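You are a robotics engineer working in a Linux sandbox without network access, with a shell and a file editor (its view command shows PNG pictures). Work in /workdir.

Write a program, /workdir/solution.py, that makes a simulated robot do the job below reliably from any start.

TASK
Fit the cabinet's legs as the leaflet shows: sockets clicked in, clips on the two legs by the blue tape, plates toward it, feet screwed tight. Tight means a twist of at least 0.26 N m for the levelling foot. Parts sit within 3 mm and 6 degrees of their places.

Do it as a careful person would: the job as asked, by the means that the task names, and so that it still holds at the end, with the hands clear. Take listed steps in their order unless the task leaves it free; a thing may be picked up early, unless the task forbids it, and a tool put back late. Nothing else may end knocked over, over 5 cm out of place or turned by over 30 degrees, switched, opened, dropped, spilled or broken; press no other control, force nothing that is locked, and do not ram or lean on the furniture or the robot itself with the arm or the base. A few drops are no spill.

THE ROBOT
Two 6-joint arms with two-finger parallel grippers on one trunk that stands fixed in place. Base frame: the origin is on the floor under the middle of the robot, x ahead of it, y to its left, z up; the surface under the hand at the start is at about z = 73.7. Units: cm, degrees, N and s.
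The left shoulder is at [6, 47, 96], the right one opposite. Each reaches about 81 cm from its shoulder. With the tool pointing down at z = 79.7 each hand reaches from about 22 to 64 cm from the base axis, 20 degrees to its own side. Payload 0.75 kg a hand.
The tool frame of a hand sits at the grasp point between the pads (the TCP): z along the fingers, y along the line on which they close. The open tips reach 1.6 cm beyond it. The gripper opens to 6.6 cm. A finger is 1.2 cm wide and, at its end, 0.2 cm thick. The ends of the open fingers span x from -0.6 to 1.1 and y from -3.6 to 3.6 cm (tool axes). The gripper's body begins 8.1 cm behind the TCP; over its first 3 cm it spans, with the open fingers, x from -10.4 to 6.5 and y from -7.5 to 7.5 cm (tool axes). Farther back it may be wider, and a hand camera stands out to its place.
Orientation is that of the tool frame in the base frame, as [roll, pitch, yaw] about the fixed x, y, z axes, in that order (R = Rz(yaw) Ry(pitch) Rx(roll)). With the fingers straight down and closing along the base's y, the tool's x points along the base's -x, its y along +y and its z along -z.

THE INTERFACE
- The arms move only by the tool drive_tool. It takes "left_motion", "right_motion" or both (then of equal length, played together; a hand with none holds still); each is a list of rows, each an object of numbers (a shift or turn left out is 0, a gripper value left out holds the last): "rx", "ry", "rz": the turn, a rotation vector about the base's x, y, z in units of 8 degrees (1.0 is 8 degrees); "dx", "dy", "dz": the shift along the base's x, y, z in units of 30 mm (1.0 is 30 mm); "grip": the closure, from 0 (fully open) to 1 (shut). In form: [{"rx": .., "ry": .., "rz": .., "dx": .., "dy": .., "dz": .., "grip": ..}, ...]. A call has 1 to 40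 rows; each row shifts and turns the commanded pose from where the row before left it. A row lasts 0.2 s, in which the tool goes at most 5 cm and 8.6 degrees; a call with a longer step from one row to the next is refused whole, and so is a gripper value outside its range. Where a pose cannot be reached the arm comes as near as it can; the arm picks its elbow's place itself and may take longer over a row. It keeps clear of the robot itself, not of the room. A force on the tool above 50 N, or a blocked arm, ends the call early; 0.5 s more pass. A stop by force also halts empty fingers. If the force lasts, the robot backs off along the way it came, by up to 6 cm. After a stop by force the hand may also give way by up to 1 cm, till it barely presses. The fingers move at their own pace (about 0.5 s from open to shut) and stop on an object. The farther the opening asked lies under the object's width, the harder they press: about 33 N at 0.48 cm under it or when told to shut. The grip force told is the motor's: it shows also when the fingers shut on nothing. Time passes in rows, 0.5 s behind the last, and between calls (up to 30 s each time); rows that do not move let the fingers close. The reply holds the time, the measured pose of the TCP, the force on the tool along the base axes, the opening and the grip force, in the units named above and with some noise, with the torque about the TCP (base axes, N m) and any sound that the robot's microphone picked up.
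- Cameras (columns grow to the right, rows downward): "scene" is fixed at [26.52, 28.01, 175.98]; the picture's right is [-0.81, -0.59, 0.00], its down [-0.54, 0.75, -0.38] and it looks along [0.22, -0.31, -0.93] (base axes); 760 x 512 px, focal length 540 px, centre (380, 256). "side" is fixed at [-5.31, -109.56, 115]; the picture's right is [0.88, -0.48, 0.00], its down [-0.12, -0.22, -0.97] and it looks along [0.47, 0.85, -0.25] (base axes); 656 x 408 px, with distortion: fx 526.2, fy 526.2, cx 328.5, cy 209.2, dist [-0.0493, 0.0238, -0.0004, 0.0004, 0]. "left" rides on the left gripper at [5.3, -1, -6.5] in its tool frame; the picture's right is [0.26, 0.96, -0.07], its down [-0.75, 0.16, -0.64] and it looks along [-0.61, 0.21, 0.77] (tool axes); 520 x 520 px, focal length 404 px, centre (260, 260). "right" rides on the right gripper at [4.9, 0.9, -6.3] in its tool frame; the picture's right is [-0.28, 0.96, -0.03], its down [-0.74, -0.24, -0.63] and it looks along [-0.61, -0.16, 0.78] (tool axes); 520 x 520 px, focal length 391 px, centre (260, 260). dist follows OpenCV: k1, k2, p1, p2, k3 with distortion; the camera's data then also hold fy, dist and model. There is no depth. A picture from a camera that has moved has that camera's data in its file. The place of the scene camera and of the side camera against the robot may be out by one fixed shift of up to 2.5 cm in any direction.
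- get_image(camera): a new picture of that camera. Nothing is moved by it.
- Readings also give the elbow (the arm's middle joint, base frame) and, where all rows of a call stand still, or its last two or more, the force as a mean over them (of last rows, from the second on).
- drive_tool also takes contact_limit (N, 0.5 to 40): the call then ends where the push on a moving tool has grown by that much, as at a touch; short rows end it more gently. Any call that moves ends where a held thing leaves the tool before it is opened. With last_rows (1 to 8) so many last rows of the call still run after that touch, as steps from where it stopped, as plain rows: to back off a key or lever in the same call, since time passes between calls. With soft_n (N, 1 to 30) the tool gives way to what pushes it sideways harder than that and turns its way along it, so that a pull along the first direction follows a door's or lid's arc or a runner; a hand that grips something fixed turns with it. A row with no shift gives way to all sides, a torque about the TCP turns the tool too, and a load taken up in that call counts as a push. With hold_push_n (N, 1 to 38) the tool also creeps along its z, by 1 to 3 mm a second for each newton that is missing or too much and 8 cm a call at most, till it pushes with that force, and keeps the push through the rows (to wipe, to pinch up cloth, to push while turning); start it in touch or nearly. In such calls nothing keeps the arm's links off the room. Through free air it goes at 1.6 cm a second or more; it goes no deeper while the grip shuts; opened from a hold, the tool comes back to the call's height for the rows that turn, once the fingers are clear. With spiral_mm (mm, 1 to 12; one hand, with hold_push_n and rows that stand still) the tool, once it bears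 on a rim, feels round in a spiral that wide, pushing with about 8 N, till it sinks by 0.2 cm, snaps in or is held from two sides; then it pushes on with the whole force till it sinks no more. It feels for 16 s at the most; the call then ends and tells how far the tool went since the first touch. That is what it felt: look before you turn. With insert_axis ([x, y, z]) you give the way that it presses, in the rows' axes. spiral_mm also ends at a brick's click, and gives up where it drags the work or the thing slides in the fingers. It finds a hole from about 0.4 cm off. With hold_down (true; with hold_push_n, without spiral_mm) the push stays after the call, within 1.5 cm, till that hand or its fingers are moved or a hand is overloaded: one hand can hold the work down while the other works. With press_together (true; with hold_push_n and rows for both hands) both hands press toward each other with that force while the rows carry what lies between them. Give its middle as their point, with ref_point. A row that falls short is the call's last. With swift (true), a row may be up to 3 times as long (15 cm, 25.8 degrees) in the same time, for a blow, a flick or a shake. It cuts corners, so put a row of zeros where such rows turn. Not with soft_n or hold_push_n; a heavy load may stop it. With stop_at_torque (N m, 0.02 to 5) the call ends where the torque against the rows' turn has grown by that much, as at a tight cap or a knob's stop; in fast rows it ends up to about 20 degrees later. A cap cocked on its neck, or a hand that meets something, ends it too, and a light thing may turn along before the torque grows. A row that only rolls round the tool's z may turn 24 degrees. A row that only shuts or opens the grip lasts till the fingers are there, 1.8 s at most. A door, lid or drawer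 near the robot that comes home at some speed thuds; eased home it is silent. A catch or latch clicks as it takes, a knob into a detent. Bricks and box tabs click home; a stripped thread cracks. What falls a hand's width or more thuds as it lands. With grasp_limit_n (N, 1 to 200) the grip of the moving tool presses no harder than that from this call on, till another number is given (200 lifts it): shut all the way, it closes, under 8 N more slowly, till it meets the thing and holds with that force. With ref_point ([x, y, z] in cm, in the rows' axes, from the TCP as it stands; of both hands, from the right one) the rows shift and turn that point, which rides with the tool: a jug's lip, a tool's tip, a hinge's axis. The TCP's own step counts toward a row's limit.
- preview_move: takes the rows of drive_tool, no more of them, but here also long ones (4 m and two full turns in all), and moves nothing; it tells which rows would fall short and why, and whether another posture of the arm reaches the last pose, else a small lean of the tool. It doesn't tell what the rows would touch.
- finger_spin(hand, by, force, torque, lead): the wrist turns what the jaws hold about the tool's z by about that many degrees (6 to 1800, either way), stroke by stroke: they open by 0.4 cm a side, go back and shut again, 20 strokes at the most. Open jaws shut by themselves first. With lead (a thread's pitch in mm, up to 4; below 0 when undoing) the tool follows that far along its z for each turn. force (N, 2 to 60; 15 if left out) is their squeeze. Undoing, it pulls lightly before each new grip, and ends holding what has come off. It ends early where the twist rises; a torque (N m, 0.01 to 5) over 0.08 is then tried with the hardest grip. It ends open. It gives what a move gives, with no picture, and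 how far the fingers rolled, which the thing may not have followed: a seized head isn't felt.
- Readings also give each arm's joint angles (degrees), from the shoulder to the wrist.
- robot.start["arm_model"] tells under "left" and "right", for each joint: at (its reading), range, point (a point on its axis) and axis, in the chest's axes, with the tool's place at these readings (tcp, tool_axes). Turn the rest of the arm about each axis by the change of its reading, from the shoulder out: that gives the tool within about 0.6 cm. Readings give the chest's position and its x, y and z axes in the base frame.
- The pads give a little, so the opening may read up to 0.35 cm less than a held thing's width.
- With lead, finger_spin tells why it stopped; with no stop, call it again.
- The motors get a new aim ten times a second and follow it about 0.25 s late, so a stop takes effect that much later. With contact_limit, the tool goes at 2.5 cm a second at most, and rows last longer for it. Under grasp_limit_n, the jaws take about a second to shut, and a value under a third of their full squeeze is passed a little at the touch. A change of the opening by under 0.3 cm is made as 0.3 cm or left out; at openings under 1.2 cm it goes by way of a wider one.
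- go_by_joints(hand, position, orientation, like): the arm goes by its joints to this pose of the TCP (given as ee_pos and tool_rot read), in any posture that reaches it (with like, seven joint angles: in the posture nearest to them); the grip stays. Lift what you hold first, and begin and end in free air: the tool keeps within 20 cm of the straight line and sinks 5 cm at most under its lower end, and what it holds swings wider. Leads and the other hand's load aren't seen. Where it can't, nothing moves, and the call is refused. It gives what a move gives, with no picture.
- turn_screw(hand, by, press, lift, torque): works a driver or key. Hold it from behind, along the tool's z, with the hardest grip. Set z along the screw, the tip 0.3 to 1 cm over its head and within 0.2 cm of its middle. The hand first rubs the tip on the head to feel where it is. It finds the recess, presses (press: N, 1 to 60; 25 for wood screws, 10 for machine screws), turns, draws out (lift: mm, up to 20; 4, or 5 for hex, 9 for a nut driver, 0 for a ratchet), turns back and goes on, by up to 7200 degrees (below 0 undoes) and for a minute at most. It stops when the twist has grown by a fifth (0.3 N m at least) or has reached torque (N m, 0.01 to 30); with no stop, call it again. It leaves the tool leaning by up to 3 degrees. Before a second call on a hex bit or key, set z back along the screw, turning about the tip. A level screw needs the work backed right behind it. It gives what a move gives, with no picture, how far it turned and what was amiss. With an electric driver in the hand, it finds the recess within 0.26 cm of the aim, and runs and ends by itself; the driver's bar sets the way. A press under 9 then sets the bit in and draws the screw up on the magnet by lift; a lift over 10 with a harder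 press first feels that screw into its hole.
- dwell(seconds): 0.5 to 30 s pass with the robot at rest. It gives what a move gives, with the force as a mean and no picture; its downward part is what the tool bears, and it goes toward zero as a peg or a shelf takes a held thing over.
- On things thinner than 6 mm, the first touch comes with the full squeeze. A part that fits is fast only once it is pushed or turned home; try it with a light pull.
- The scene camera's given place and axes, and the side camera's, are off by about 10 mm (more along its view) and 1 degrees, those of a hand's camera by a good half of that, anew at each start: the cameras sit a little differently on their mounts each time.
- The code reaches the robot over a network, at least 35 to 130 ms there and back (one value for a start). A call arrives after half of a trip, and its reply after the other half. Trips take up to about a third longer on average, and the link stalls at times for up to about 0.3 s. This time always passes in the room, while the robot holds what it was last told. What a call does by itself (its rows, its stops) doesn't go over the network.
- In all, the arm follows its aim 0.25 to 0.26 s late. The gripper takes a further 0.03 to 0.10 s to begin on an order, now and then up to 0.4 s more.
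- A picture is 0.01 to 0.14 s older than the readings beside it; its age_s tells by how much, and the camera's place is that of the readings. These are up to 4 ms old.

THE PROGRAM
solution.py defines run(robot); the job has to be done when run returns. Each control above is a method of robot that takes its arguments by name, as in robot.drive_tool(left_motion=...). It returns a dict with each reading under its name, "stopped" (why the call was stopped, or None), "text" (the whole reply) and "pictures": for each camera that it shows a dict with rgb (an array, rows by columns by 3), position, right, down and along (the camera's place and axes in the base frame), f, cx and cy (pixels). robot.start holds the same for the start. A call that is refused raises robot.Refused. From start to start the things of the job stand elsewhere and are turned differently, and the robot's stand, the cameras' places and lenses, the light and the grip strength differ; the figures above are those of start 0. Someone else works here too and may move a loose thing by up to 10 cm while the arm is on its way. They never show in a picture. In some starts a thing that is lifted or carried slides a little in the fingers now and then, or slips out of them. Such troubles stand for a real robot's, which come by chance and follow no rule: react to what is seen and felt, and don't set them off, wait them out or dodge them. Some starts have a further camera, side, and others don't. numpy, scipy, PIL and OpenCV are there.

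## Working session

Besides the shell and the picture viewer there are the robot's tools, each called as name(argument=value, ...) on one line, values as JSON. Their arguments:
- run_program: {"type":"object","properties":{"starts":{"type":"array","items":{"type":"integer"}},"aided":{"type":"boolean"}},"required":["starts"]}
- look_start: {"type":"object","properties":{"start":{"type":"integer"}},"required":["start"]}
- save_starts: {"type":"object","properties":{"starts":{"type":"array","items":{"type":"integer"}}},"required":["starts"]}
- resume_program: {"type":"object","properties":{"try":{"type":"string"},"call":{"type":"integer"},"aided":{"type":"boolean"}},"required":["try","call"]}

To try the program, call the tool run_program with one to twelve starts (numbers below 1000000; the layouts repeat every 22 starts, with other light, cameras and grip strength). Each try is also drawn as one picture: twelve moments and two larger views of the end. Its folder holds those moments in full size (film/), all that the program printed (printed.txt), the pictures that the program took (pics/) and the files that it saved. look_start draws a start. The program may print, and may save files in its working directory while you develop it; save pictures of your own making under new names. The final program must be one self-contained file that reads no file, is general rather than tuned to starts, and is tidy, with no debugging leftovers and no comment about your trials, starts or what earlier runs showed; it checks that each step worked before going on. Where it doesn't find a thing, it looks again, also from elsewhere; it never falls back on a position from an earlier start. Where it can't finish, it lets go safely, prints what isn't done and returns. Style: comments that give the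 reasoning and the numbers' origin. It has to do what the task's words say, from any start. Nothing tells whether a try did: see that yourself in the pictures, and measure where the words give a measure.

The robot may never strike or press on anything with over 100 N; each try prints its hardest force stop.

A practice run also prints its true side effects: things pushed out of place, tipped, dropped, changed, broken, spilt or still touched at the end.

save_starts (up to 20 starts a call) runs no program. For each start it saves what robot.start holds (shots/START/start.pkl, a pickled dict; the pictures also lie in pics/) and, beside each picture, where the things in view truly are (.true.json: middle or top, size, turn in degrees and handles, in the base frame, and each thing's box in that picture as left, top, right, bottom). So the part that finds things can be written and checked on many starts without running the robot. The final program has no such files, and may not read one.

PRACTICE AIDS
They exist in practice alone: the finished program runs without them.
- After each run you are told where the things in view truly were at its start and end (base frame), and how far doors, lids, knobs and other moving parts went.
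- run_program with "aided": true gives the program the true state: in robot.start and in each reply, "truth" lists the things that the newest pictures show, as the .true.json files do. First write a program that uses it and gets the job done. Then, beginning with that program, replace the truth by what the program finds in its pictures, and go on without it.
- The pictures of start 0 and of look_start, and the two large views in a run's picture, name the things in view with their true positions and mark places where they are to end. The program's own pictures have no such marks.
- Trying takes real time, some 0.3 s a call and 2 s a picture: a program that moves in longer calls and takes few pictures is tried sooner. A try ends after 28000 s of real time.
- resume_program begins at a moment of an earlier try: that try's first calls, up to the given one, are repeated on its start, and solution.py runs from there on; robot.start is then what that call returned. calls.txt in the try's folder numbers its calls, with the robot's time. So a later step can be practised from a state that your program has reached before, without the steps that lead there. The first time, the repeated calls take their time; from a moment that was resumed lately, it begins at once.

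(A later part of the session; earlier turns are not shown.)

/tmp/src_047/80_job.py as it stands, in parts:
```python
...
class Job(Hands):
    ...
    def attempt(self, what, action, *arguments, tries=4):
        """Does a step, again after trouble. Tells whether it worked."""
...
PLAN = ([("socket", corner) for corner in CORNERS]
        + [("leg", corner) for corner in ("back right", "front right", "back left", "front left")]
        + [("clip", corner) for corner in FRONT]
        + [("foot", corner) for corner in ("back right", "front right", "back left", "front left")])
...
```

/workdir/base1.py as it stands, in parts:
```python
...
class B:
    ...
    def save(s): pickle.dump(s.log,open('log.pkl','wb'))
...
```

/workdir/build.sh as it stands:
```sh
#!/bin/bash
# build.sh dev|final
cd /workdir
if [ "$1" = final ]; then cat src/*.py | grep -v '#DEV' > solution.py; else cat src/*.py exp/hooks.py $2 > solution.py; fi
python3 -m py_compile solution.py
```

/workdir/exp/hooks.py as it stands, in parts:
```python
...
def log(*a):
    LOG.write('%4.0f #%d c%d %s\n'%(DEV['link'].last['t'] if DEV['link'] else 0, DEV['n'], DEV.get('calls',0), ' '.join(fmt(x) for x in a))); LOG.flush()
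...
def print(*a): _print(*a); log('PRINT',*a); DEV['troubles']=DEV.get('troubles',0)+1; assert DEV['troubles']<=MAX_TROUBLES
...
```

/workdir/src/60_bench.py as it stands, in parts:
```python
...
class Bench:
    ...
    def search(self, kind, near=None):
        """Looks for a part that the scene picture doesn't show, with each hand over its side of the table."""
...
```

```bash
cd /workdir && grep -l "circle" runs/*/printed.txt | wc -l; f=$(grep -l "circle" runs/04*/printed.txt | tail -3 | head -1); echo $f; grep -A14 "== back right foot" $f | cut -c1-260; cat src/20_arm.py
```

```text
2

# ---------------------------------------------------------------------------
# The arms
# ---------------------------------------------------------------------------

JOINTS = [0, 1, 3, 4, 5, 6]  # the third of the seven readings is a joint that can't move
OPENING = 6.6
FINGER_REACH = 1.75  # beyond the TCP, at the openings used here
STRAIGHTEST = 24.0  # least bend of the elbow: straighter, the arm no longer follows its rows
STAND_EDGE = 16.3  # the x behind which, by preview_move, a hand at table height would meet the robot's stand
WRIST_RADIUS = 5.0
# The corners of the gripper's body, from the robot's description.
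HAND_CORNERS = np.array([[6.5, 0, -8.1, 1], [4, 7.5, -8.1, 1], [4, -7.5, -8.1, 1], [-10.4, 0, -8.1, 1]]).T
# The servos, measured as command minus reading in slow free moves and in touch:
LINK_WEIGHTS = (7.8, 6.9, 8.8)  # N: upper arm, forearm, hand
SAG = np.array([0, 0.165, 0.17, 0.4, 0.4, 0])  # degrees per N m of that weight
STICTION = np.array([0.28, 0.05, 0.4, 0.15, 0.15, 0.29])  # degrees; see Arm.aim
STIFFNESS = np.array([0.75, 4.6, 4.0, 1.4, 1.4, 0.18])  # N m per degree


class Link:
    """The robot, its newest readings and the sounds heard."""

    def __init__(self, robot):
        self.robot, self.last, self.heard = robot, robot.start, ""

    def call(self, control, **arguments):
        self.last = getattr(self.robot, control)(**arguments)
        self.heard += " ".join(line for line in self.last["text"].lower().split("\n")
                               if not line.startswith(("left", "right", "chest", "t:")))
        return self.last

    def picture(self, camera):
        return self.robot.get_image(camera=camera)["pictures"][camera]


class Arm:
    """One arm: its kinematics as read and as they truly are, and moves that allow for its soft joints."""

    def __init__(self, link, side):
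        self.link, self.side = link, side
        start = link.robot.start
        model = start["arm_model"][side]
        points = np.array(model["point"]) + np.round(start["chest position"], 1)
        self.shoulder = points[1]
        upper, fore = points[3] - points[1], points[5] - points[3]
        self.lengths = norm(upper), norm(fore), norm(np.subtract(model["tcp"], model["point"][5]))
        self.crook = np.degrees(np.arccos(unit(upper) @ unit(fore))) - model["at"][3]
        self.sense = np.sign(model["axis"][0][2])  # the left arm counts its three rolls backward
        self.limits = np.array(model["range"])[JOINTS]
        self.bracket = inv(self.forward(np.array(model["at"])[JOINTS])) @ camera_pose(start["pictures"][side])
        self.upper_ray = unit(np.array([0, -start["pictures"][side]["cy"], start["pictures"][side]["f"]]))
        # What calibration finds: the joints' zero errors, the arm's true base, the camera's true seat.
        self.zero, self.base, self.mount = np.zeros(6), np.eye(4), self.bracket
        self.command = self.forward(self.q)  # rows are relative, so their sum is kept here
        self.trim = np.zeros(6)  # what the servo model misses; learnt while settling
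        self.drift = np.zeros(6)  # the way in which each joint was last driven
        self.load = None  # the thing in the fingers, with its pose in the tool's frame
        self.failures = []  # poses that the tool didn't get to

    # Kinematics

    def chain(self, q):
        """The tool's pose, and each joint's axis and a point on it."""
        waist = rot_z(self.sense * q[0])
        elbow = self.shoulder + waist @ rot_y(q[1] - self.crook)[:, 2] * self.lengths[0]
        fore = waist @ rot_y(q[1] + q[2]) @ rot_z(self.sense * q[3])
        wrist = elbow + fore[:, 2] * self.lengths[1]
        hand = fore @ rot_y(q[4]) @ rot_z(self.sense * q[5])
        axes = [UP * self.sense, waist[:, 1], waist[:, 1],
                fore[:, 2] * self.sense, fore[:, 1], hand[:, 2] * self.sense]
        points = [self.shoulder, self.shoulder, elbow, wrist, wrist, wrist]
        return frame(wrist + hand[:, 2] * self.lengths[2], hand), np.array(axes), np.array(points)

    def forward(self, q):
        return self.chain(q)[0]

    def span(self, bend):
        upper, fore, _ = self.lengths
        return np.sqrt(upper ** 2 + fore ** 2 + 2 * upper * fore * np.cos(np.radians(bend)))

    def wrist(self, poses):
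        """From the shoulder to the wrist, at one true pose of the tool or many."""
        return poses[..., :3, 3] - poses[..., :3, 2] * self.lengths[2] - carry(self.base, self.shoulder)

    def slack(self, poses):
        """How much farther the arm could stretch."""
        return self.span(STRAIGHTEST) - norm(self.wrist(poses), axis=-1)

    def strain(self, poses, most_twist=120.0, spare=1.0):
        """How unwelcome poses are: leaning, twisted, stretched. It is infinite where the arm can't go.

        Plans keep some spare, so that they stay possible when a closer look shifts them."""
        wrist, fingers, slack = self.wrist(poses), poses[..., :3, 2], self.slack(poses)
        out = np.arctan2(wrist[..., 1], wrist[..., 0])
        slant, fold = np.arccos(unit(wrist)[..., 2]), np.arccos(np.minimum(norm(wrist, axis=-1) / self.span(0), 1))
        fore, under = (np.stack([np.sin(drop) * np.cos(out), np.sin(drop) * np.sin(out), np.cos(drop)], axis=-1)
                       for drop in (slant + fold, slant + fold + np.pi / 2))
        pitch = np.degrees(np.arccos(np.clip((fore * fingers).sum(axis=-1), -1, 1)))
        twist = np.abs(wrap(np.degrees(np.arctan2(poses[..., 1, 1], poses[..., 0, 1]) - out) - 90))
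        lean = np.degrees(np.arccos(np.clip(-fingers[..., 2], -1, 1)))
        bent = (pitch > 17 + 5 * spare) & (pitch < 120 - 3 * spare)  # a straight wrist is singular
        bent &= ((under * fingers).sum(axis=-1) > -0.1) & (np.degrees(slant - fold) + self.crook < self.limits[1, 1])
        nearest = np.minimum((poses[..., 0, :] @ HAND_CORNERS).min(axis=-1),
                             self.shoulder[0] + wrist[..., 0] - WRIST_RADIUS)
        possible = (slack > 0.1 + 0.5 * spare) & bent & (twist < most_twist) & (nearest > STAND_EDGE + spare)
        costs = lean / 12 + (twist / 70) ** 2 + 0.7 * np.maximum(2.5 - slack, 0)
        for failed in self.failures:  # so that the next try is made another way
            costs = costs + 5 * (norm((poses - failed) @ HAND_CORNERS, axis=-2).max(axis=-1) < 4)
        return np.where(possible, costs, np.inf)

    def eased(self, pose):
        """The pose, leaning outward as much more as it takes to reach it."""
        for _ in range(20):
            if self.slack(pose) > 0.3:
                break
            pose = frame(pose[:3, 3], rot(toward(self.outward(pose[:3, 3]) - 90) * 1.5) @ pose[:3, :3])
        return pose

    def joints(self, pose):
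        """The readings at which the tool truly has this pose, or comes nearest to it."""
        pose = inv(self.base) @ pose
        upper, fore, hand = self.lengths
        wrist = pose[:3, 3] - pose[:3, 2] * hand - self.shoulder
        span = min(norm(wrist), self.span(STRAIGHTEST - 1))
        bend = np.arccos((span ** 2 - upper ** 2 - fore ** 2) / (2 * upper * fore))
        rise = np.arctan2(norm(wrist[:2]), wrist[2]) - np.arctan2(fore * np.sin(bend), upper + fore * np.cos(bend))
        waist = heading(wrist)
        rest = (rot_z(waist) @ rot_y(np.degrees(rise + bend))).T @ pose[:3, :3]
        roll, pitch = heading(rest[:, 2]), tilt_of(rest)
        spin = yaw_of((rot_z(roll) @ rot_y(pitch)).T @ rest)
        return np.array([self.sense * waist, np.degrees(rise) + self.crook, np.degrees(bend) - self.crook,
                         self.sense * roll, pitch, self.sense * spin]) - self.zero

    def outward(self, point):
        return heading(point[:2] - self.shoulder[:2])

    def wound(self, pose, axis):
        """How far the hand is turned about a plumb axis, from facing outward."""
        return wrap(heading(pose[:3, 1]) - 90 - self.outward(axis))

    def looking(self, axes, target, distance):
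        """The tool pose that shows the target amid the part of the picture that the fingers leave free."""
        eye = self.mount[:3, 3]
        tips, rim = unit(UP * FINGER_REACH - eye), self.mount[:3, :3] @ self.upper_ray
        ray = unit(rim + (tips - rim) * max(0.62, 0.3 / norm(tips - rim)))  # a part spans up to 0.5 radians
        return frame(target - axes @ (eye + ray * distance), axes)

    # Readings

    def reading(self, name):
        return np.array(self.link.last[f"{self.side}_{name}"], float)

    @property
    def q(self):
        """The joints. They are told to 0.1 degree (1 mm at the tool), so the finer pose reading refines them."""
        q = self.reading("joint angles")[JOINTS]
        pose, axes, points = self.chain(q)
        read = Rotation.from_euler("xyz", self.reading("tool_rot"), degrees=True).as_matrix()
        rates = np.vstack([5 * np.radians(np.cross(axes, pose[:3, 3] - points)).T, axes.T, np.eye(6)])
        gaps = np.r_[5 * (self.reading("ee_pos") - pose[:3, 3]), rotvec(read @ pose[:3, :3].T), np.zeros(6)]
        return q + np.linalg.lstsq(rates, gaps, rcond=None)[0]

    @property
    def tool(self):
        return self.base @ self.forward(self.q + self.zero)

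    @property
    def gap(self):
        return float(self.reading("finger_gap"))

    @property
    def empty(self):
        return self.gap < 0.8

    @property
    def twist(self):
        """The clockwise torque on what the fingers hold; about their axis, only the last joint's friction is in it."""
        return float(-self.reading("torque") @ self.tool[:3, 2] / -self.tool[2, 2])

    # The servos

    def weight_torques(self, q):
        pose, axes, points = self.chain(q)
        middles = [(points[1] + points[2]) / 2, (points[2] + points[3]) / 2, 0.55 * points[3] + 0.45 * pose[:3, 3]]
        torques = np.zeros(6)
        for middle, weight, count in zip(middles, LINK_WEIGHTS, (2, 3, 6)):
            torques[:count] -= weight * np.cross(axes, middle - points)[:count, 2] / 100
        return torques

    def aim(self, q, drift):
        """The joint command that comes to rest at q when driven the ways of drift."""
        torques = self.weight_torques(q)
        stiction = STICTION + [0, 0.095 * abs(torques[1]), 0, 0, 0, 0]  # the shoulder's grows with its load
        return q - SAG * torques + stiction * drift + self.trim

    def lead(self, q, force):
        """How far the command has to lie beyond the joints for the tool to exert this force."""
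        pose, axes, points = self.chain(q)
        return np.cross(axes, pose[:3, 3] - points) @ force / 100 / STIFFNESS

    def rows(self, commands, grip=None, swift=False):
        rows = []
        for q in commands:
            first, goal = self.command, self.forward(q)
            turn = norm(rotvec(goal[:3, :3] @ first[:3, :3].T)) / (3 if swift else 1)
            count = int(max(norm(goal[:3, 3] - first[:3, 3]) / 4.9, turn / 8.4)) + 1  # a row's limits
            for i in range(count):
                pose = between(first, goal, (i + 1) / count)
                step = np.r_[(pose[:3, 3] - self.command[:3, 3]) / 3,
                             rotvec(pose[:3, :3] @ self.command[:3, :3].T) / 8]
                rows.append(dict(zip(("dx", "dy", "dz", "rx", "ry", "rz"), step.tolist())))
                self.command = pose
        if grip is not None:
            rows[0]["grip"] = closure(grip)
        return rows

    def drive(self, rows, **options):
        for first in range(0, len(rows), 40):
            reply = self.link.call("drive_tool", **{f"{self.side}_motion": rows[first:first + 40]}, **options)
            if reply["stopped"]:
                self.command = None
                raise Stopped(f"the {self.side} arm was stopped ({reply['stopped']})")

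    def play(self, commands, grip=None, **options):
        self.drive(self.rows(commands, grip, options.get("swift")), **options)

    def track(self, poses, push=0.0, way=-UP):
        """Joint commands along true poses, with a push. Each joint is led by its stiction the way it has to go."""
        commands, last = [], self.q
        for pose in poses:
            q = self.joints(pose)
            moves = np.abs(q - last) > 0.06
            self.drift = np.where(moves, np.sign(q - last), self.drift * 0.6)
            last = np.where(moves, q, last)
            commands.append(self.aim(q, self.drift) + self.lead(q, way * push))
        return commands

    def path(self, goals, pace):
        """Poses, one a row, on straight lines through the goals; pace (cm a row) eases off at both ends."""
        poses = [self.tool] + list(goals)
        lengths = [max(norm(b[:3, 3] - a[:3, 3]), norm(rotvec(b @ inv(a))) * pace / 7.5, 1e-3)
                   for a, b in zip(poses, poses[1:])]
        marks = np.r_[0, np.cumsum(lengths)]
        count = int(marks[-1] / pace) + 3
        steps = np.minimum(np.minimum(np.arange(count) + 1, (count - np.arange(count)) ** 1.5 / 2.5), 2)
        places = np.interp(np.cumsum(steps) / steps.sum() * marks[-1], marks, np.arange(len(poses)))
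        legs = np.minimum(places.astype(int), len(goals) - 1)
        return [between(poses[i], poses[i + 1], place - i) for i, place in zip(legs, places)]

    def sweep(self, a, b):
        """Poses on the line from a to b, turning as the joints would, so never through the wrist's stop."""
        first, last = self.joints(a), self.joints(b)
        return [self.eased(frame(between(a, b, share)[:3, 3],
                                 (self.base @ self.forward(first + (last - first) * share + self.zero))[:3, :3]))
                for share in np.linspace(0, 1, 7)]

    # Moves

    def move(self, *goals, pace=3.5, grip=None, **options):
        try:
            self.play(self.track(self.path(goals, pace)), grip, **options)
        except Stopped:
            self.failures.append(goals[-1])
            raise
        gap = to_six(inv(self.forward(self.q)) @ self.command)
        if norm(gap[:3]) > 9 or norm(gap[3:]) > 20:  # twice what sag and stiction open up
            self.command = None
            raise Trouble(f"the {self.side} arm didn't follow")

    def settle(self, goal, within=0.06, point=(0, 0, 0), tries=8):
        """Works the tool's point to within that many cm of its goal, sideways, and tells whether it got there.

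        Only in free air."""
        target = self.joints(goal)
        for attempt in range(tries + 1):
            tool, miss = self.tool, target - self.q
            off = carry(goal, point) - carry(tool, point)
            self.trim = np.clip(self.trim + 0.6 * np.clip(miss, -1, 1) * np.abs(self.drift), -1.2, 1.2)
            near = max(norm(off[:2]), abs(off[2]) / 2.5, norm(rotvec(goal @ inv(tool))) / 10) < within
            if near or attempt == tries:
                return near
            self.drift = np.sign(miss) * (np.abs(miss) > np.array([0.5, 1.5, 1.0, 1.7, 1.7, 4.0]) * within)
            self.play([self.aim(target, self.drift)])

    def confirm(self, goal, within, complaint):
        if norm((self.tool - goal)[:3, 3]) > within:
            self.failures.append(goal)
            raise Trouble(complaint)

    def jump(self, goal):
        """Goes to a true pose by an absolute order, after which the command is known exactly."""
        pose = self.forward(self.aim(self.joints(goal), 0))
        angles = Rotation.from_matrix(pose[:3, :3]).as_euler("xyz", degrees=True)
        self.link.call("go_by_joints", hand=self.side, position=pose[:3, 3].tolist(), orientation=angles.tolist(),
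                       like=np.insert(self.joints(goal), 2, 0).tolist())
        self.command = pose

    def push(self, pose, force):
        """Bears straight down with that many newtons, where the tool is at or near the pose."""
        q = self.joints(pose)
        self.drift = np.clip(self.lead(q, -UP * force) / 0.3, -1, 1)
        self.play([self.aim(q, self.drift) + self.lead(q, -UP * force)] * 2)

    def relax(self):
        """Takes the force off whatever the tool touches, so that nothing springs when the fingers open."""
        self.drift = np.zeros(6)
        self.play([self.aim(self.q, 0)] * 2)

        self.drive([{"grip": closure(opening)}, {"dx": 0.0}])

    def back_off(self):
        """Rises 3 cm by plain rows, then makes the command known again; a stopped call leaves it unknown."""
        self.drive([{"dz": 0.2}] * 5)
        self.trim = np.zeros(6)
        self.jump(self.eased(self.tool))


def closure(opening):
    return float(np.clip(1 - opening / OPENING, 0, 1))


def camera_pose(picture):
    axes = np.array([picture["right"], picture["down"], picture["along"]], float).T
    return frame(picture["position"], Rotation.from_matrix(axes).as_matrix())
```

```bash
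cd /workdir && cat lg.sh; cat sh.sh; cat mkresume.py; ls runs | sed 's/_start.*//' | sort | uniq -c | tr '\n' ' '; ls runs/*/log* 2>/dev/null | wc -l; ls runs/046*/ | grep -v "^s_" | head -12
```

```text
#!/bin/bash
# lg.sh run from_pattern count
f=$(ls -d runs/$1* | head -1)/log.txt
grep -A${3:-30} -m1 -- "$2" $f | grep -v '  block \|survey' | sed 's/ goal az.*ln [0-9]*//; s/ sl [0-9.-]*//' | cut -c1-${4:-150}
#!/bin/bash
grep -v 'stroke.*False\|  load\|sight\|  panel\|block\|survey\|circle\|touch\|lifted\|freed\| top \|  look' runs/$1*/log.txt | sed 's/ goal az.*ln [0-9]*//; s/ sl [0-9.-]*//; s/stops so far.*//' | cut -c1-${2:-170}
"""mkresume.py RUN CALL [main.py]: builds solution.py to go on from that call. Uses s_CALL.pkl if there, else log + last picture."""
import sys,glob,pickle,base64,re,os,subprocess,numpy as np
run,call=sys.argv[1],int(sys.argv[2]); D=glob.glob(f'runs/{run}*')[0]; start=int(re.search(r'start(\d+)',D)[1])
if os.path.exists(f'{D}/s_{call}.pkl'): st=pickle.load(open(f'{D}/s_{call}.pkl','rb'))
else:
    L=open(D+'/log.txt').read().split('\n'); L=[l for l in L if (m:=re.match(r' *\d+ #(\d+) c(\d+)',l)) and int(m[2])<=call]
    n=int(re.match(r' *\d+ #(\d+)',L[-1])[1]); d=pickle.load(open(D+'/p_%03d.pkl'%n,'rb'))
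    S=sorted(glob.glob(D+'/s_*.pkl'))
    if S: st=pickle.load(open(S[-1],'rb'))
    else:
        s=pickle.load(open(f'shots/{start}/start.pkl','rb'))
        for p in s['pictures'].values(): p['rgb']=p['rgb'].shape
        v=np.array([float(x) for x in re.search(r'calibrated \[(.*?)\]','\n'.join(L))[1].split()]); e=re.search(r'survey (\S+) (\S+)','\n'.join(L))
        st=dict(start=s,values=v,edge=(float(e[1]),float(e[2])))
    st.update(things=d['things'],scale=d['scale'],done=None)
    if 'scene_pose' not in st:
        st['scene_pose']=[p['pose'] for k in range(n,0,-1) for p in [pickle.load(open(D+'/p_%03d.pkl'%k,'rb'))] if p['cam']=='scene'][0]
open('/tmp/res.py','w').write(f'STATE=pickle.loads(__import__("base64").b64decode({base64.b64encode(pickle.dumps(st))!r}))\n'+(open(sys.argv[3]).read() if len(sys.argv)>3 else ''))
subprocess.run(['./build.sh','dev','/tmp/res.py'])
      1 003       2 004       1 005       1 006       2 007       1 008       1 009       1 010       1 011       1 012       1 013       2 014       6 015       3 016       1 017       3 018       6 019       1 020       6 021       9 022       9 023       3 024       3 025      12 026      12 027       1 028       1 029       1 030       1 031      12 032      12 033      12 034       1 035       1 036       1 037       1 038       1 039      12 040       3 041       1 042       1 043       1 044       1 045      12 046      12 047       1 049      12 050 141
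runs/046_start462/:
calls.txt
film
film.png
log.txt
p_001.pkl
p_002.pkl
p_003.pkl
p_004.pkl
p_005.pkl
p_006.pkl
p_007.pkl
```

```bash
cd /workdir && grep -A16 "== back left foot" runs/046_start462/log.txt | tail -1 >/dev/null; awk '/== back left foot/{f=1} f' runs/046_start462/log.txt | grep -E "load|top|touch|circle|stroke" | head -9 | cut -c1-250; grep -n "def __repr__\|def show\|def log" -A14 devhead.py 2>/dev/null | head -60; cat build.sh
```

```text
1282 #77 c763   load sup 0.95/142 [-0.01 -0.01 -0.08 0.97 0.01 5.45] foot[41.86 -4.01 82.92] y137 t0.9
1318 #79 c784   load sup 0.71/143 [0.03 -0.02 0.05 -0.01 -0.05 0.27] foot[52.81 18.00 89.66] y162 t0.5
1318 #79 c784   leg top sup 0.95/78 [0.02 0.02 -0.02]
1324 #79 c787   touch l[49.94 13.62 88.42] az -35 ln 0 sl 2.7 Fz 0 Tz -0.04 gap 4.26 off[0.10 -0.02 -0.14] goal az -36 ln 0
1325 #79 c788   circle 0.00 l[49.84 13.67 87.98] az -35 ln 1 sl 2.7 Fz 6 Tz 0.11 gap 4.26 off[0.00 0.03 -0.59] goal az -36 ln 0
1345 #79 c800   stroke 159.85 [49.77 13.68 0.97] l[49.67 13.69 87.84] az 165 ln 1 sl 3.3 Fz -1 Tz 0.10 gap 4.26 False
1370 #79 c808   stroke 317.41 [49.75 13.71 0.71] l[49.76 13.72 87.29] az 161 ln 0 sl 3.1 Fz 2 Tz 0.14 gap 4.26 False
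1392 #79 c817   stroke 317.52 [49.67 13.75 0.45] l[49.63 13.75 86.94] az 161 ln 0 sl 3.2 Fz 2 Tz 0.14 gap 4.29 False
1415 #79 c824   stroke 311.88 [49.65 13.79 0.21] l[49.57 13.76 86.83] az 167 ln 0 sl 3.4 Fz 5 Tz 0.07 gap 4.29 False
#!/bin/bash
# build.sh dev|final
cd /workdir
if [ "$1" = final ]; then cat src/*.py | grep -v '#DEV' > solution.py; else cat src/*.py exp/hooks.py $2 > solution.py; fi
python3 -m py_compile solution.py
```

```bash
cd /workdir && cat > /tmp/t30.py <<'E'
import glob,re,numpy as np
rows=[]
for f in sorted(glob.glob('runs/0[2-4]*/log.txt')):
    if int(f[5:8])<26: continue
    step='';cur=None
    for l in open(f):
        if '==' in l: step=l
        if 'foot' not in step: continue
        m=re.search(r'off\[(\S+) (\S+) (\S+)\]',l)
        if ' touch ' in l and m: cur=dict(f=f[5:17],step=step.split('==')[1].split('stops')[0].strip()[:22],t=[float(x) for x in m.groups()],c=[],ln=re.search(r'ln (\d+)',l)[1]); rows.append(cur)
        if ' circle ' in l and m and cur: cur['c'].append([float(x) for x in m.groups()])
print(len(rows))
z=np.array([r['c'][0][2] for r in rows if r['c']]); print(np.percentile(z,[0,1,5,25,50,75,95,99,100]))
print(np.histogram(z,bins=np.arange(-0.9,0.3,0.05)))
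for r in rows:
    if len(r['c'])!=1 or r['c'][0][2]>-0.26: print(r)
E
python3 /tmp/t30.py
```

```text
308
[-1.84   -0.9818 -0.64   -0.56   -0.515  -0.38   -0.24   -0.1042  0.1   ]
(array([ 0,  0,  0,  4,  6, 30, 59, 73, 34, 16, 23, 25, 17, 10,  3,  1,  0,
        0,  1,  2,  0,  0,  0]), array([-9.00000000e-01, -8.50000000e-01, -8.00000000e-01, -7.50000000e-01,
       -7.00000000e-01, -6.50000000e-01, -6.00000000e-01, -5.50000000e-01,
       -5.00000000e-01, -4.50000000e-01, -4.00000000e-01, -3.50000000e-01,
       -3.00000000e-01, -2.50000000e-01, -2.00000000e-01, -1.50000000e-01,
       -1.00000000e-01, -5.00000000e-02,  7.77156117e-16,  5.00000000e-02,
        1.00000000e-01,  1.50000000e-01,  2.00000000e-01,  2.50000000e-01]))
{'f': '026_start225', 'step': 'front left foot 0', 't': [-0.2, 0.12, -0.05], 'c': [[-0.19, 0.09, -0.19], [-0.18, 0.1, -0.19], [-0.17, 0.09, -0.19], [-0.04, 0.0, -0.23]], 'ln': '1'}
{'f': '026_start226', 'step': 'back right foot 0', 't': [-0.09, -0.06, -0.18], 'c': [[-0.09, -0.08, -0.2]], 'ln': '8'}
{'f': '026_start226', 'step': 'front left foot 0', 't': [-0.02, -0.03, 0.02], 'c': [[-0.14, 0.0, -0.2]], 'ln': '0'}
{'f': '026_start227', 'step': 'front left foot 0', 't': [0.13, -0.13, 0.21], 'c': [[0.01, 0.04, -0.24]], 'ln': '1'}
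{'f': '032_start267', 'step': 'front right foot 0', 't': [-0.1, -0.06, -0.13], 'c': [[-0.11, 0.02, -0.2]], 'ln': '0'}
{'f': '032_start269', 'step': 'back right foot 0', 't': [0.17, 0.2, 0.1], 'c': [[0.12, 0.19, 0.08], [0.06, 0.12, -0.27]], 'ln': '13'}
{'f': '032_start269', 'step': 'back left foot 0', 't': [0.38, -0.21, 0.38], 'c': [[0.26, -0.15, 0.03], [0.13, -0.15, -0.28]], 'ln': '13'}
{'f': '033_start336', 'step': 'back right foot 0', 't': [0.12, 0.01, 0.18], 'c': [[-0.08, -0.13, -0.24]], 'ln': '9'}
{'f': '033_start344', 'step': 'back left foot 0', 't': [0.32, -0.1, 0.42], 'c': [[0.21, -0.11, 0.1], [-0.02, -0.03, -0.52]], 'ln': '5'}
{'f': '034_start401', 'step': 'back right foot 0', 't': [0.02, -0.01, -0.22], 'c': [[-0.01, -0.02, -0.25]], 'ln': '12'}
{'f': '034_start401', 'step': 'back left foot 0', 't': [0.08, 0.01, 0.07], 'c': [[-0.1, -0.06, -0.16], [-0.15, -0.02, -0.19], [-0.15, -0.05, -0.19], [-0.12, -0.12, -0.23]], 'ln': '8'}
{'f': '034_start402', 'step': 'front right foot 0', 't': [0.08, 0.03, 0.13], 'c': [[-0.03, -0.14, -0.21]], 'ln': '1'}
{'f': '034_start402', 'step': 'front left foot 0', 't': [0.0, -0.08, -0.18], 'c': [[0.03, -0.13, -0.24]], 'ln': '1'}
{'f': '038_start402', 'step': 'back right foot 4', 't': [0.03, 0.06, -0.04], 'c': [[0.03, 0.0, -0.1], [-0.02, -0.04, -0.17], [-0.01, -0.0, -0.17], [-0.14, -0.15, -0.94]], 'ln': '26'}
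{'f': '038_start402', 'step': 'back right foot 4', 't': [0.1, -0.05, 0.18], 'c': [[-0.14, -0.03, -0.18], [-0.13, -0.01, -0.2]], 'ln': '8'}
{'f': '039_start402', 'step': 'back right foot 2', 't': [-0.11, -0.06, -0.24], 'c': [[-0.1, -0.07, -0.23]], 'ln': '8'}
{'f': '046_start462', 'step': 'front right foot 0', 't': [0.15, 0.15, 0.26], 'c': [[-0.07, -0.19, -0.2], [-0.07, -0.08, -0.57]], 'ln': '1'}
{'f': '046_start467', 'step': 'back left foot 0', 't': [-0.08, 0.04, -0.21], 'c': [[-0.03, 0.02, -0.25]], 'ln': '0'}
{'f': '046_start468', 'step': 'front right foot 0', 't': [0.09, 0.14, -0.0], 'c': [[-0.01, 0.0, -0.25]], 'ln': '1'}
{'f': '046_start468', 'step': 'back left foot 0', 't': [-0.06, -0.04, -0.15], 'c': [[-0.05, -0.03, -0.2], [-0.02, -0.05, -0.21]], 'ln': '7'}
{'f': '046_start468', 'step': 'front left foot 0', 't': [0.09, -0.1, 0.08], 'c': [[-0.1, 0.07, -0.25]], 'ln': '0'}
```

```bash
cd /workdir && cat runs/050_start511/printed.txt | cut -c1-260; echo; cat runs/050_start510/printed.txt | cut -c1-260; ls runs/050_start511/pics | grep png | sort -n | sed -n '22,75p' | tr '\n' ' '; grep -n "go_by" runs/050_start511/calls.txt | head -30 | cut -d: -f2 | tr '\n' ';'
```

```text
front right socket: the right arm was stopped (stopped in row 2 (right hand): the force on the tool passed its limit at 50 N (the readings are from after the stop); the commanded pose is now the measured one)
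front right socket: the socket doesn't sit right
front right socket: the right arm was stopped (stopped in row 2 (right hand): the force on the tool passed its limit at 52 N (the readings are from after the stop); the commanded pose is now the measured one)
front right socket: the right arm was stopped (stopped in row 2 (right hand): the force on the tool passed its limit at 51 N (the readings are from after the stop); the commanded pose is now the measured one)
front right socket: the right arm was stopped (stopped in row 2 (right hand): the force on the tool passed its limit at 50 N (the readings are from after the stop); the commanded pose is now the measured one)
All legs are fitted.

front left foot: the left arm was stopped (stopped in row 8 (left hand): the force on the tool passed its limit at 50 N (the readings are from after the stop); the commanded pose is now the measured one)
front left clip: the fingers don't get round the clip
front right clip: the panel isn't where it was
All legs are fitted.
051_right.png 053_right.png 056_right.png 058_right.png 061_scene.png 064_left.png 075_left.png 093_left.png 095_left.png 107_left.png 119_right.png 129_right.png 151_right.png 178_scene.png 180_right.png 205_right.png 229_right.png 249_right.png 261_scene.png 263_right.png 288_scene.png 290_right.png 314_scene.png 316_right.png 340_scene.png 342_right.png 365_right.png 385_right.png 404_right.png 406_scene.png 408_left.png 417_right.png 438_left.png 451_left.png 470_left.png 472_left.png 485_left.png 496_right.png 506_right.png 530_right.png 543_right.png 545_right.png 554_right.png 569_right.png 571_right.png 580_right.png 600_right.png 602_right.png 618_right.png 630_left.png 639_left.png 657_left.png 660_right.png 671_right.png 1 0.8 s go_by_joints;2 1.6 s go_by_joints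;144 227.3 s go_by_joints;147 231.7 s go_by_joints;219 326.6 s go_by_joints;223 331.1 s go_by_joints;245 365.8 s go_by_joints;248 370.1 s go_by_joints;270 405.6 s go_by_joints;273 410.0 s go_by_joints;296 445.3 s go_by_joints;299 449.7 s go_by_joints;796 1146.9 s go_by_joints;888 1338.1 s go_by_joints;894 1345.9 s go_by_joints;932 1397.8 s go_by_joints;988 1545.4 s go_by_joints;1052 1638.9 s go_by_joints;1144 1848.3 s go_by_joints;1150 1855.4 s go_by_joints;1210 1945.7 s go_by_joints;1261 2089.0 s go_by_joints;1267 2098.8 s go_by_joints;
```

```bash
cd /workdir && cat > /tmp/mont.py <<'E'
import sys
from PIL import Image, ImageDraw
D='/workdir/runs/'+sys.argv[1]+'/pics/'
n=sys.argv[2:]
im=Image.new('RGB',(4*400,(len(n)+3)//4*400))
for i,k in enumerate(n):
    p=Image.open(D+k+'.png').convert('RGB').resize((400,400)); ImageDraw.Draw(p).text((5,5),k,fill='yellow'); im.paste(p,(i%4*400,i//4*400))
im.save('/tmp/m.png')
E
python3 /tmp/mont.py 050_start511 129_right 151_right 180_right 205_right 263_right 316_right 342_right 404_right; ls runs/050_start511/pics | grep png | sort -n | sed -n '33,46p' | tr '\n' ' '; sed -n '100,345p' runs/050_start511/calls.txt | grep -v drive_tool | cut -c1-40 | tr '\n' ';'
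```

```text
129_right.png 151_right.png 178_scene.png 180_right.png 205_right.png 229_right.png 249_right.png 261_scene.png 263_right.png 288_scene.png 290_right.png 314_scene.png 316_right.png 340_scene.png 105 179.4 s get_image;125 203.0 s get_image;144 227.3 s go_by_joints;147 231.7 s go_by_joints;149 236.0 s get_image;151 242.9 s get_image;174 270.8 s get_image;196 297.4 s get_image;215 322.1 s get_image;219 326.6 s go_by_joints;223 331.1 s go_by_joints;226 336.4 s get_image;228 343.1 s get_image;245 365.8 s go_by_joints;248 370.1 s go_by_joints;251 375.7 s get_image;253 382.7 s get_image;270 405.6 s go_by_joints;273 410.0 s go_by_joints;276 415.5 s get_image;278 422.4 s get_image;296 445.3 s go_by_joints;299 449.7 s go_by_joints;301 454.0 s get_image;303 460.8 s get_image;325 488.0 s get_image;344 512.2 s get_image;
```

View /tmp/m.png

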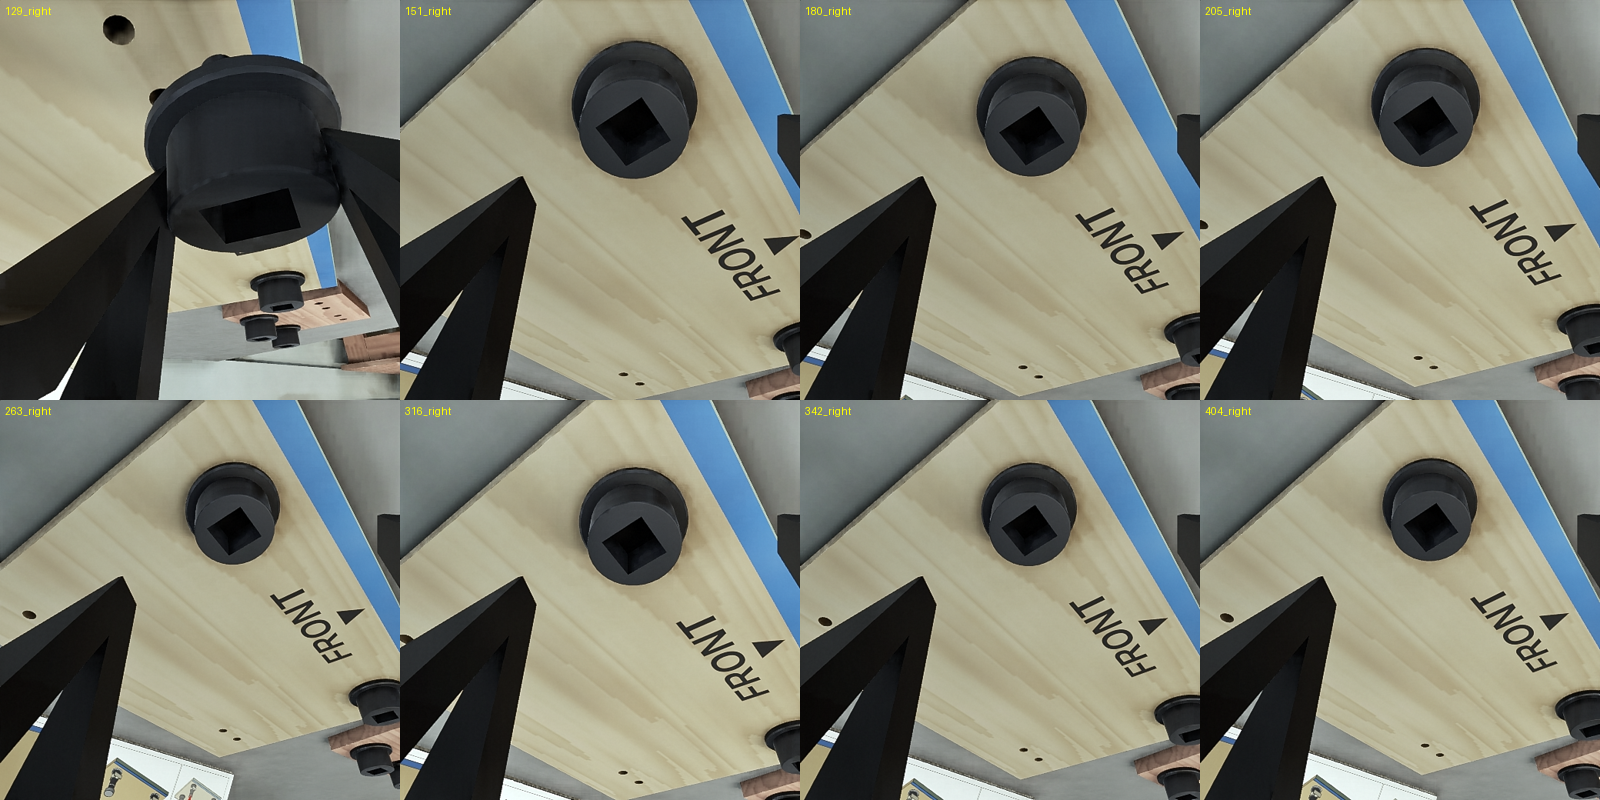

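```bash
cd /workdir && cp solution.py /tmp/solution_050.py && cp -r src /tmp/src_050 && cat exp/hooks.py | head -70; cat ed.py; cat > /tmp/t31.py <<'E'
import glob,re,numpy as np
for f in sorted(glob.glob('runs/0[3-4]*/log.txt')):
    step='';out=[]
    for l in open(f):
        if '==' in l: step=l
        if 'socket' in step and ' press ' in l and ('snap' in l or 'click' in l):
            out.append((re.search(r'press (\d+)',l)[1],re.search(r'Fz (\S+)',l)[1],re.search(r'ln (\d+)',l)[1]))
    if out and max(int(o[1]) for o in out)>36: print(f[5:17],out)
E
python3 /tmp/t31.py
```

```text
import pickle, time
np.set_printoptions(precision=2, suppress=True, linewidth=400)
DEV = dict(n=0, truth=None, link=None, view=None, t0=time.time())
KIND={'leg socket':'socket','cabinet leg':'leg','kick board clip':'clip','levelling foot':'foot','cabinet floor panel':'panel','leg block':'leg block','socket block':'socket block'}
def fmt(x):
    if isinstance(x, Fit):
        if DEV['view'] is not None and hasattr(x,'debug'): DEV['fits'].append(x.debug)
        return 'sup %.2f/%d' % (x.support, x.count)
    if isinstance(x, Arm):
        T=x.tool; DEV['tool']=T
        return '%s%s az %.0f ln %.0f sl %.1f Fz %.0f Tz %.2f gap %.2f' % (x.side[0], fmt(T[:3,3]), wrap(heading(T[:3,1])-90), 180-tilt_of(T), x.slack(T), x.reading('force')[2], x.reading('torque')[2], x.gap)
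    if isinstance(x, Thing):
        s='%s%s y%.0f t%.1f' % (x.kind, fmt(x.place), yaw_of(x.pose), tilt_of(x.pose))
        c=[t for t in DEV['truth'] or [] if KIND.get(t['name'])==x.kind]
        if c:
            mid=carry(x.pose,[0,-.42*x.shape.scale*(x.kind=='clip'),(x.shape.height-x.shape.stem)/2-(BOARDS[x.kind][2]/2*x.shape.scale if x.kind in BOARDS else 0)])
            t=min(c,key=lambda t:norm(t['centre']-mid)); s+=' (err%s y%.0f T%d)'%(fmt(mid-t['centre']),wrap(yaw_of(x.pose)-t['yaw'],x.shape.period or 1),t['tilt'])
        return s
    if isinstance(x, np.ndarray):
        if x.shape==(4,4): return 'off'+fmt(DEV['tool'][:3,3]-x[:3,3])+' goal az %.0f ln %.0f'%(wrap(heading(x[:3,1])-90),180-tilt_of(x))
        return '['+' '.join('%.2f'%v for v in x.ravel())+']'
    if isinstance(x, float): return '%.2f'%x
    return str(x)
LOG=open('log.txt','w')
def log(*a):
    LOG.write('%4.0f #%d c%d %s\n'%(DEV['link'].last['t'] if DEV['link'] else 0, DEV['n'], DEV.get('calls',0), ' '.join(fmt(x) for x in a))); LOG.flush()
def _flush():
    v=DEV['view']
    if v is not None: pickle.dump(dict(v,fits=DEV['fits']),open('p_%03d.pkl'%DEV['n'],'wb'))
def _picture(self, camera):
    _flush()
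    r=self.robot.get_image(camera=camera); DEV['n']+=1; DEV['calls']=DEV.get('calls',0)+1; DEV['truth']=r.get('truth'); p=r['pictures'][camera]; job=DEV['job']
    d=dict(p); d['rgb']=cv2.imencode('.png',p['rgb'])[1]; a={a.side:a for a in job.arms}.get(camera)
    d.update(cam=camera,truth=DEV['truth'],pose=a.tool@a.mount if a else job.scene_pose,tool=a and a.tool,gap=a and a.gap,load=a and a.load and (a.load.kind,a.load.pose),scale=job.panel and job.scale,
             things=job.panel and [(t.kind,t.pose,t.sunk) for t in job.boards+job.parts()])
    DEV['view']=d; DEV['fits']=[]
    return p
Link.picture=_picture
_call=Link.call
def _call2(self,control,**k):
    DEV['calls']=DEV.get('calls',0)+1; r=_call(self,control,**k)
    ex=[x for x in r['text'].split('\n') if not x.startswith(('left','right','chest','t:')) and 'snap' not in x and 'torque grew' not in x and 'stops so far' not in x]
    if ex: log('  !!',ex)
    return r
Link.call=_call2
_init=Job.__init__
STATE=None
class _Proxy:
    def __init__(s,robot):
        s._r=robot; first=dict(STATE['start']); first['pictures']={k:dict(p,rgb=np.zeros(p['rgb'],np.uint8)) for k,p in first['pictures'].items()}; s.start=first
    def __getattr__(s,k): return getattr(s._r,k)
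def _init2(self,robot):
    _init(self,_Proxy(robot) if STATE else robot); DEV['job']=self; DEV['link']=self.link
    if not STATE: return
    self.link.call('dwell',seconds=.5); self.shapes=make_shapes(STATE['scale']); self.scene_pose=STATE['scene_pose']
    if 'values' in STATE:
        v=STATE['values']; Calibration(self.arms,np.eye(4),1).misses(v); self.home=upright(v[36:39],v[39]); x,y=STATE['edge']; self.edge=upright(toward(y)*x/toward(y)[0]+UP*(v[38]-1.8*v[40]),y)
    else:
        self.home,self.edge=STATE['home'],STATE['edge']
        for a,s in zip(self.arms,STATE['arms']): a.zero,a.base,a.mount,a.trim=s
    for kind,pose,sunk in STATE['things']:
        t=Thing(self.shapes[kind],pose,sunk)
        if kind=='panel': self.panel=t
        elif kind in BOARDS: self.blocks[kind]=t
        else:
            local=inv(self.panel.pose)@pose; c=[c for c in CORNERS if norm((local-self.seat(kind,c))[:2,3])<1.5]
            if c: self.fitted[c[0]][kind]=t.at(local)
            else: self.loose.append(t)
def sub(f,a,b):
    import glob
    f=glob.glob(f'/workdir/src/{f}*')[0] if f[0].isdigit() else f; s=open(f).read(); assert s.count(a)==1,(f,s.count(a),a[:60]); open(f,'w').write(s.replace(a,b))
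def span(f,a,z,b):
    """replace from a up to (not including) z"""
    import glob
    f=glob.glob(f'/workdir/src/{f}*')[0] if f[0].isdigit() else f; s=open(f).read(); assert s.count(a)==1,(f,s.count(a),a[:60]); i=s.index(a); j=s.index(z,i+1) if z else len(s); open(f,'w').write(s[:i]+b+s[j:])
```

```bash
cd /workdir && sed -n '70,100p' exp/hooks.py; grep " press " runs/046_start462/log.txt | head -9 | cut -c1-260
```

```text
            else: self.loose.append(t)
    self.done=STATE.get('done') or {(k,c) for c in CORNERS for k in self.fitted[c]}
    for a in self.arms: a.jump(a.tool)
    if Job.work is _work0: self.work=self.assemble
_work0=Job.work
_attempt=Job.attempt
def _attempt2(self,*a,**k):
    if self.edge is not None:
        s=dict(self.link.robot.start); s.pop('truth',0); s['pictures']={k:dict(p,rgb=np.shape(p['rgb'])) for k,p in s['pictures'].items()}
        pickle.dump(dict(start=s,scale=self.scale,scene_pose=self.scene_pose,done=self.done,home=getattr(self,'home',None),edge=self.edge,arms=[(a.zero,a.base,a.mount,a.trim) for a in self.arms],
          things=[(t.kind,t.pose,t.sunk) for t in self.boards+self.parts()]),open('s_%d.pkl'%DEV.get('calls',0),'wb'))
    return _attempt(self,*a,**k)
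Job.attempt=_attempt2
Job.__init__=_init2
_print=print
def print(*a): _print(*a); log('PRINT',*a); DEV['troubles']=DEV.get('troubles',0)+1; assert DEV['troubles']<=MAX_TROUBLES
MAX_TROUBLES=14
_run=run
def run(robot):
    try: _run(robot)
    except AssertionError: pass
    except Exception:
        import traceback; log(traceback.format_exc()); _print('CRASH')
    finally: _flush(); log('real',time.time()-DEV['t0'],'cpu',time.process_time())
 135 #24 c74   press 18 l[42.78 12.88 78.19] az -23 ln 0 sl 9.0 Fz 20 Tz -0.03 gap 3.78 off[-0.14 0.08 0.45] goal az -23 ln 0 
 136 #24 c75   press 23 l[42.79 12.88 78.18] az -23 ln 0 sl 9.0 Fz 24 Tz 0.04 gap 3.78 off[-0.13 0.08 0.44] goal az -23 ln 0 
 137 #24 c76   press 28 l[42.75 12.89 77.81] az -23 ln 0 sl 9.1 Fz 25 Tz -0.03 gap 3.78 off[-0.17 0.09 0.07] goal az -23 ln 0 heard: snap
 225 #29 c133   press 18 r[51.41 -11.01 78.34] az 55 ln 8 sl 3.7 Fz 19 Tz -0.01 gap 3.72 off[-0.29 -0.16 0.46] goal az 55 ln 8 
 226 #29 c134   press 23 r[51.38 -11.04 78.28] az 55 ln 8 sl 3.8 Fz 22 Tz -0.18 gap 3.72 off[-0.32 -0.19 0.40] goal az 55 ln 8 
 227 #29 c135   press 28 r[51.37 -11.05 78.27] az 55 ln 8 sl 3.9 Fz 25 Tz -0.23 gap 3.72 off[-0.32 -0.20 0.39] goal az 55 ln 8 
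 228 #29 c136   press 33 r[51.28 -11.13 77.89] az 55 ln 8 sl 3.9 Fz 27 Tz -0.20 gap 3.72 off[-0.41 -0.28 0.01] goal az 55 ln 8 
 229 #29 c137   press 38 r[51.33 -11.15 77.60] az 55 ln 8 sl 4.0 Fz 34 Tz -0.16 gap 3.72 off[-0.37 -0.30 -0.28] goal az 55 ln 8 heard: snap
 323 #35 c196   press 18 l[50.44 14.13 78.09] az -36 ln 3 sl 5.1 Fz 25 Tz 0.05 gap 3.72 off[0.04 0.05 0.41] goal az -36 ln 3 
```

```bash
cd /workdir && cat > /tmp/t31.py <<'E'
import glob,re,numpy as np
allv=[]
for f in sorted(glob.glob('runs/0[2-4]*/log.txt')):
    if int(f[5:8])<26: continue
    step='';out=[];n=0;last=None
    for l in open(f):
        if '==' in l: step=l
        if 'socket' in step and ' press ' in l:
            v=(int(re.search(r'press (\d+)',l)[1]),int(re.search(r'Fz (\S+)',l)[1]),int(re.search(r'ln (\d+)',l)[1]))
            if last and v[0]<=last[0]: out.append(('MISS',last))
            last=v
            if 'snap' in l or 'click' in l: out.append(v); allv.append(v); last=None
    if any(o[0]=='MISS' for o in out): print(f[5:17],out)
a=np.array(allv); print(len(a),np.percentile(a[:,0],[50,90,99,100]),np.percentile(a[:,1],[50,90,99,100]))
E
python3 /tmp/t31.py
cat > /tmp/stop2.py <<'E'

del PLAN[3:]
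def _asm(self):
    for kind, corner in PLAN[:2]:
        self.attempt(f"{corner} {kind}", self.fit, kind, corner, tries=2)
Job.assemble=_asm
E
./build.sh dev /tmp/stop2.py
```

```text
026_start228 [(23, 25, 0), ('MISS', (28, 27, 24)), (33, 30, 11), (38, 32, 7), (28, 26, 11)]
027_start239 [(28, 25, 1), ('MISS', (28, 26, 19)), ('MISS', (28, 28, 16)), (33, 29, 15), ('MISS', (28, 26, 40))]
027_start240 [(28, 24, 0), ('MISS', (28, 28, 25)), (28, 25, 7), (28, 24, 8), (28, 22, 0)]
027_start245 [(28, 22, 0), ('MISS', (28, 26, 19)), (28, 27, 0), (23, 22, 11)]
033_start333 [(28, 25, 0), ('MISS', (28, 26, 20)), (38, 34, 12), (33, 30, 1), (23, 22, 15)]
033_start338 [(28, 25, 1), ('MISS', (28, 23, 24)), (18, 17, 9), (33, 28, 12), (28, 24, 15)]
033_start344 [(18, 16, 1), ('MISS', (48, 41, 12)), (18, 16, 20), (18, 16, 1), (18, 18, 11)]
033_start345 [('MISS', (43, 41, 1)), (38, 34, 1), ('MISS', (53, 44, 12)), (23, 22, 1), ('MISS', (48, 43, 4)), (18, 20, 1), (33, 28, 3)]
034_start401 [(23, 19, 0), ('MISS', (28, 25, 24)), ('MISS', (48, 42, 7)), (18, 20, 9), ('MISS', (43, 42, 3)), ('MISS', (43, 44, 12)), (23, 23, 9)]
034_start404 [(33, 30, 1), ('MISS', (28, 25, 24)), (23, 21, 4), (28, 24, 16)]
046_start462 [(28, 25, 0), (38, 34, 8), (23, 24, 3), ('MISS', (28, 27, 15)), (33, 28, 2)]
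046_start465 [(28, 23, 0), ('MISS', (28, 28, 20)), (28, 26, 12), (18, 15, 0), (23, 22, 15)]
046_start468 [(38, 28, 0), (33, 28, 4), ('MISS', (33, 43, 4)), (33, 36, 4), ('MISS', (43, 42, 7)), (18, 22, 4)]
289 [23. 33. 38. 48.] [23. 28. 34. 42.]
```

run_program(starts=[511], aided=true)

```text
start 511: the program ran to its end; ended at 311 s after 207 calls; force stops 0; side effects: none; picture: runs/052_start511/film.png
truly, at the start (base frame, cm): cabinet floor panel middle [53.0, 11.2, 74.0], turned -110.0 degrees; cabinet leg middle [37.6, -22.7, 78.1], turned -81.0 degrees; kick board clip middle [41.3, 50.2, 74.0], turned -63.0 degrees; cabinet leg middle [45.6, -21.6, 78.1], turned 98.0 degrees; kick board clip middle [39.6, 36.9, 74.0], turned -133.0 degrees; cabinet leg middle [53.7, -20.5, 78.1], turned -169.0 degrees; cabinet leg middle [61.7, -19.3, 78.1], turned 4.0 degrees; leg socket middle [51.5, 48.8, 75.6], turned -97.0 degrees; levelling foot middle [38.7, -30.6, 75.2], turned 55.0 degrees; leg socket middle [50.4, 40.1, 75.6], turned -97.0 degrees; levelling foot middle [46.7, -29.5, 75.2], turned 7.0 degrees; leg socket middle [60.2, 47.7, 75.6], turned -97.0 degrees; levelling foot middle [54.7, -28.4, 75.2], turned -145.0 degrees; leg socket middle [59.1, 39.0, 75.6], turned -97.0 degrees; levelling foot middle [62.8, -27.3, 75.2], turned 95.0 degrees; leg block middle [50.2, -25.1, 74.2], turned -82.0 degrees
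truly, at the end (base frame, cm): cabinet floor panel middle [53.0, 11.3, 74.0], turned -109.0 degrees; cabinet leg middle [37.6, -22.7, 78.1], turned -81.0 degrees; kick board clip middle [41.3, 50.2, 74.0], turned -63.0 degrees; cabinet leg middle [45.6, -21.6, 78.1], turned 98.0 degrees; kick board clip middle [39.6, 36.9, 74.0], turned -133.0 degrees; cabinet leg middle [53.7, -20.5, 78.1], turned -169.0 degrees; cabinet leg middle [61.7, -19.3, 78.1], turned 4.0 degrees; leg socket middle [40.4, 1.7, 75.7], turned -109.0 degrees; levelling foot middle [38.7, -30.6, 75.2], turned 55.0 degrees; leg socket middle [49.1, 26.6, 75.7], turned -109.0 degrees; levelling foot middle [46.7, -29.5, 75.2], turned 7.0 degrees; leg socket middle [60.2, 47.7, 75.6], turned -97.0 degrees; levelling foot middle [54.7, -28.4, 75.2], turned -145.0 degrees; leg socket middle [59.1, 39.0, 75.6], turned -97.0 degrees; levelling foot middle [62.8, -27.3, 75.2], turned 95.0 degrees; socket block middle [55.3, 43.9, 74.0], turned -97.0 degrees
front right socket: the socket doesn't sit right
Not done: back left socket
```

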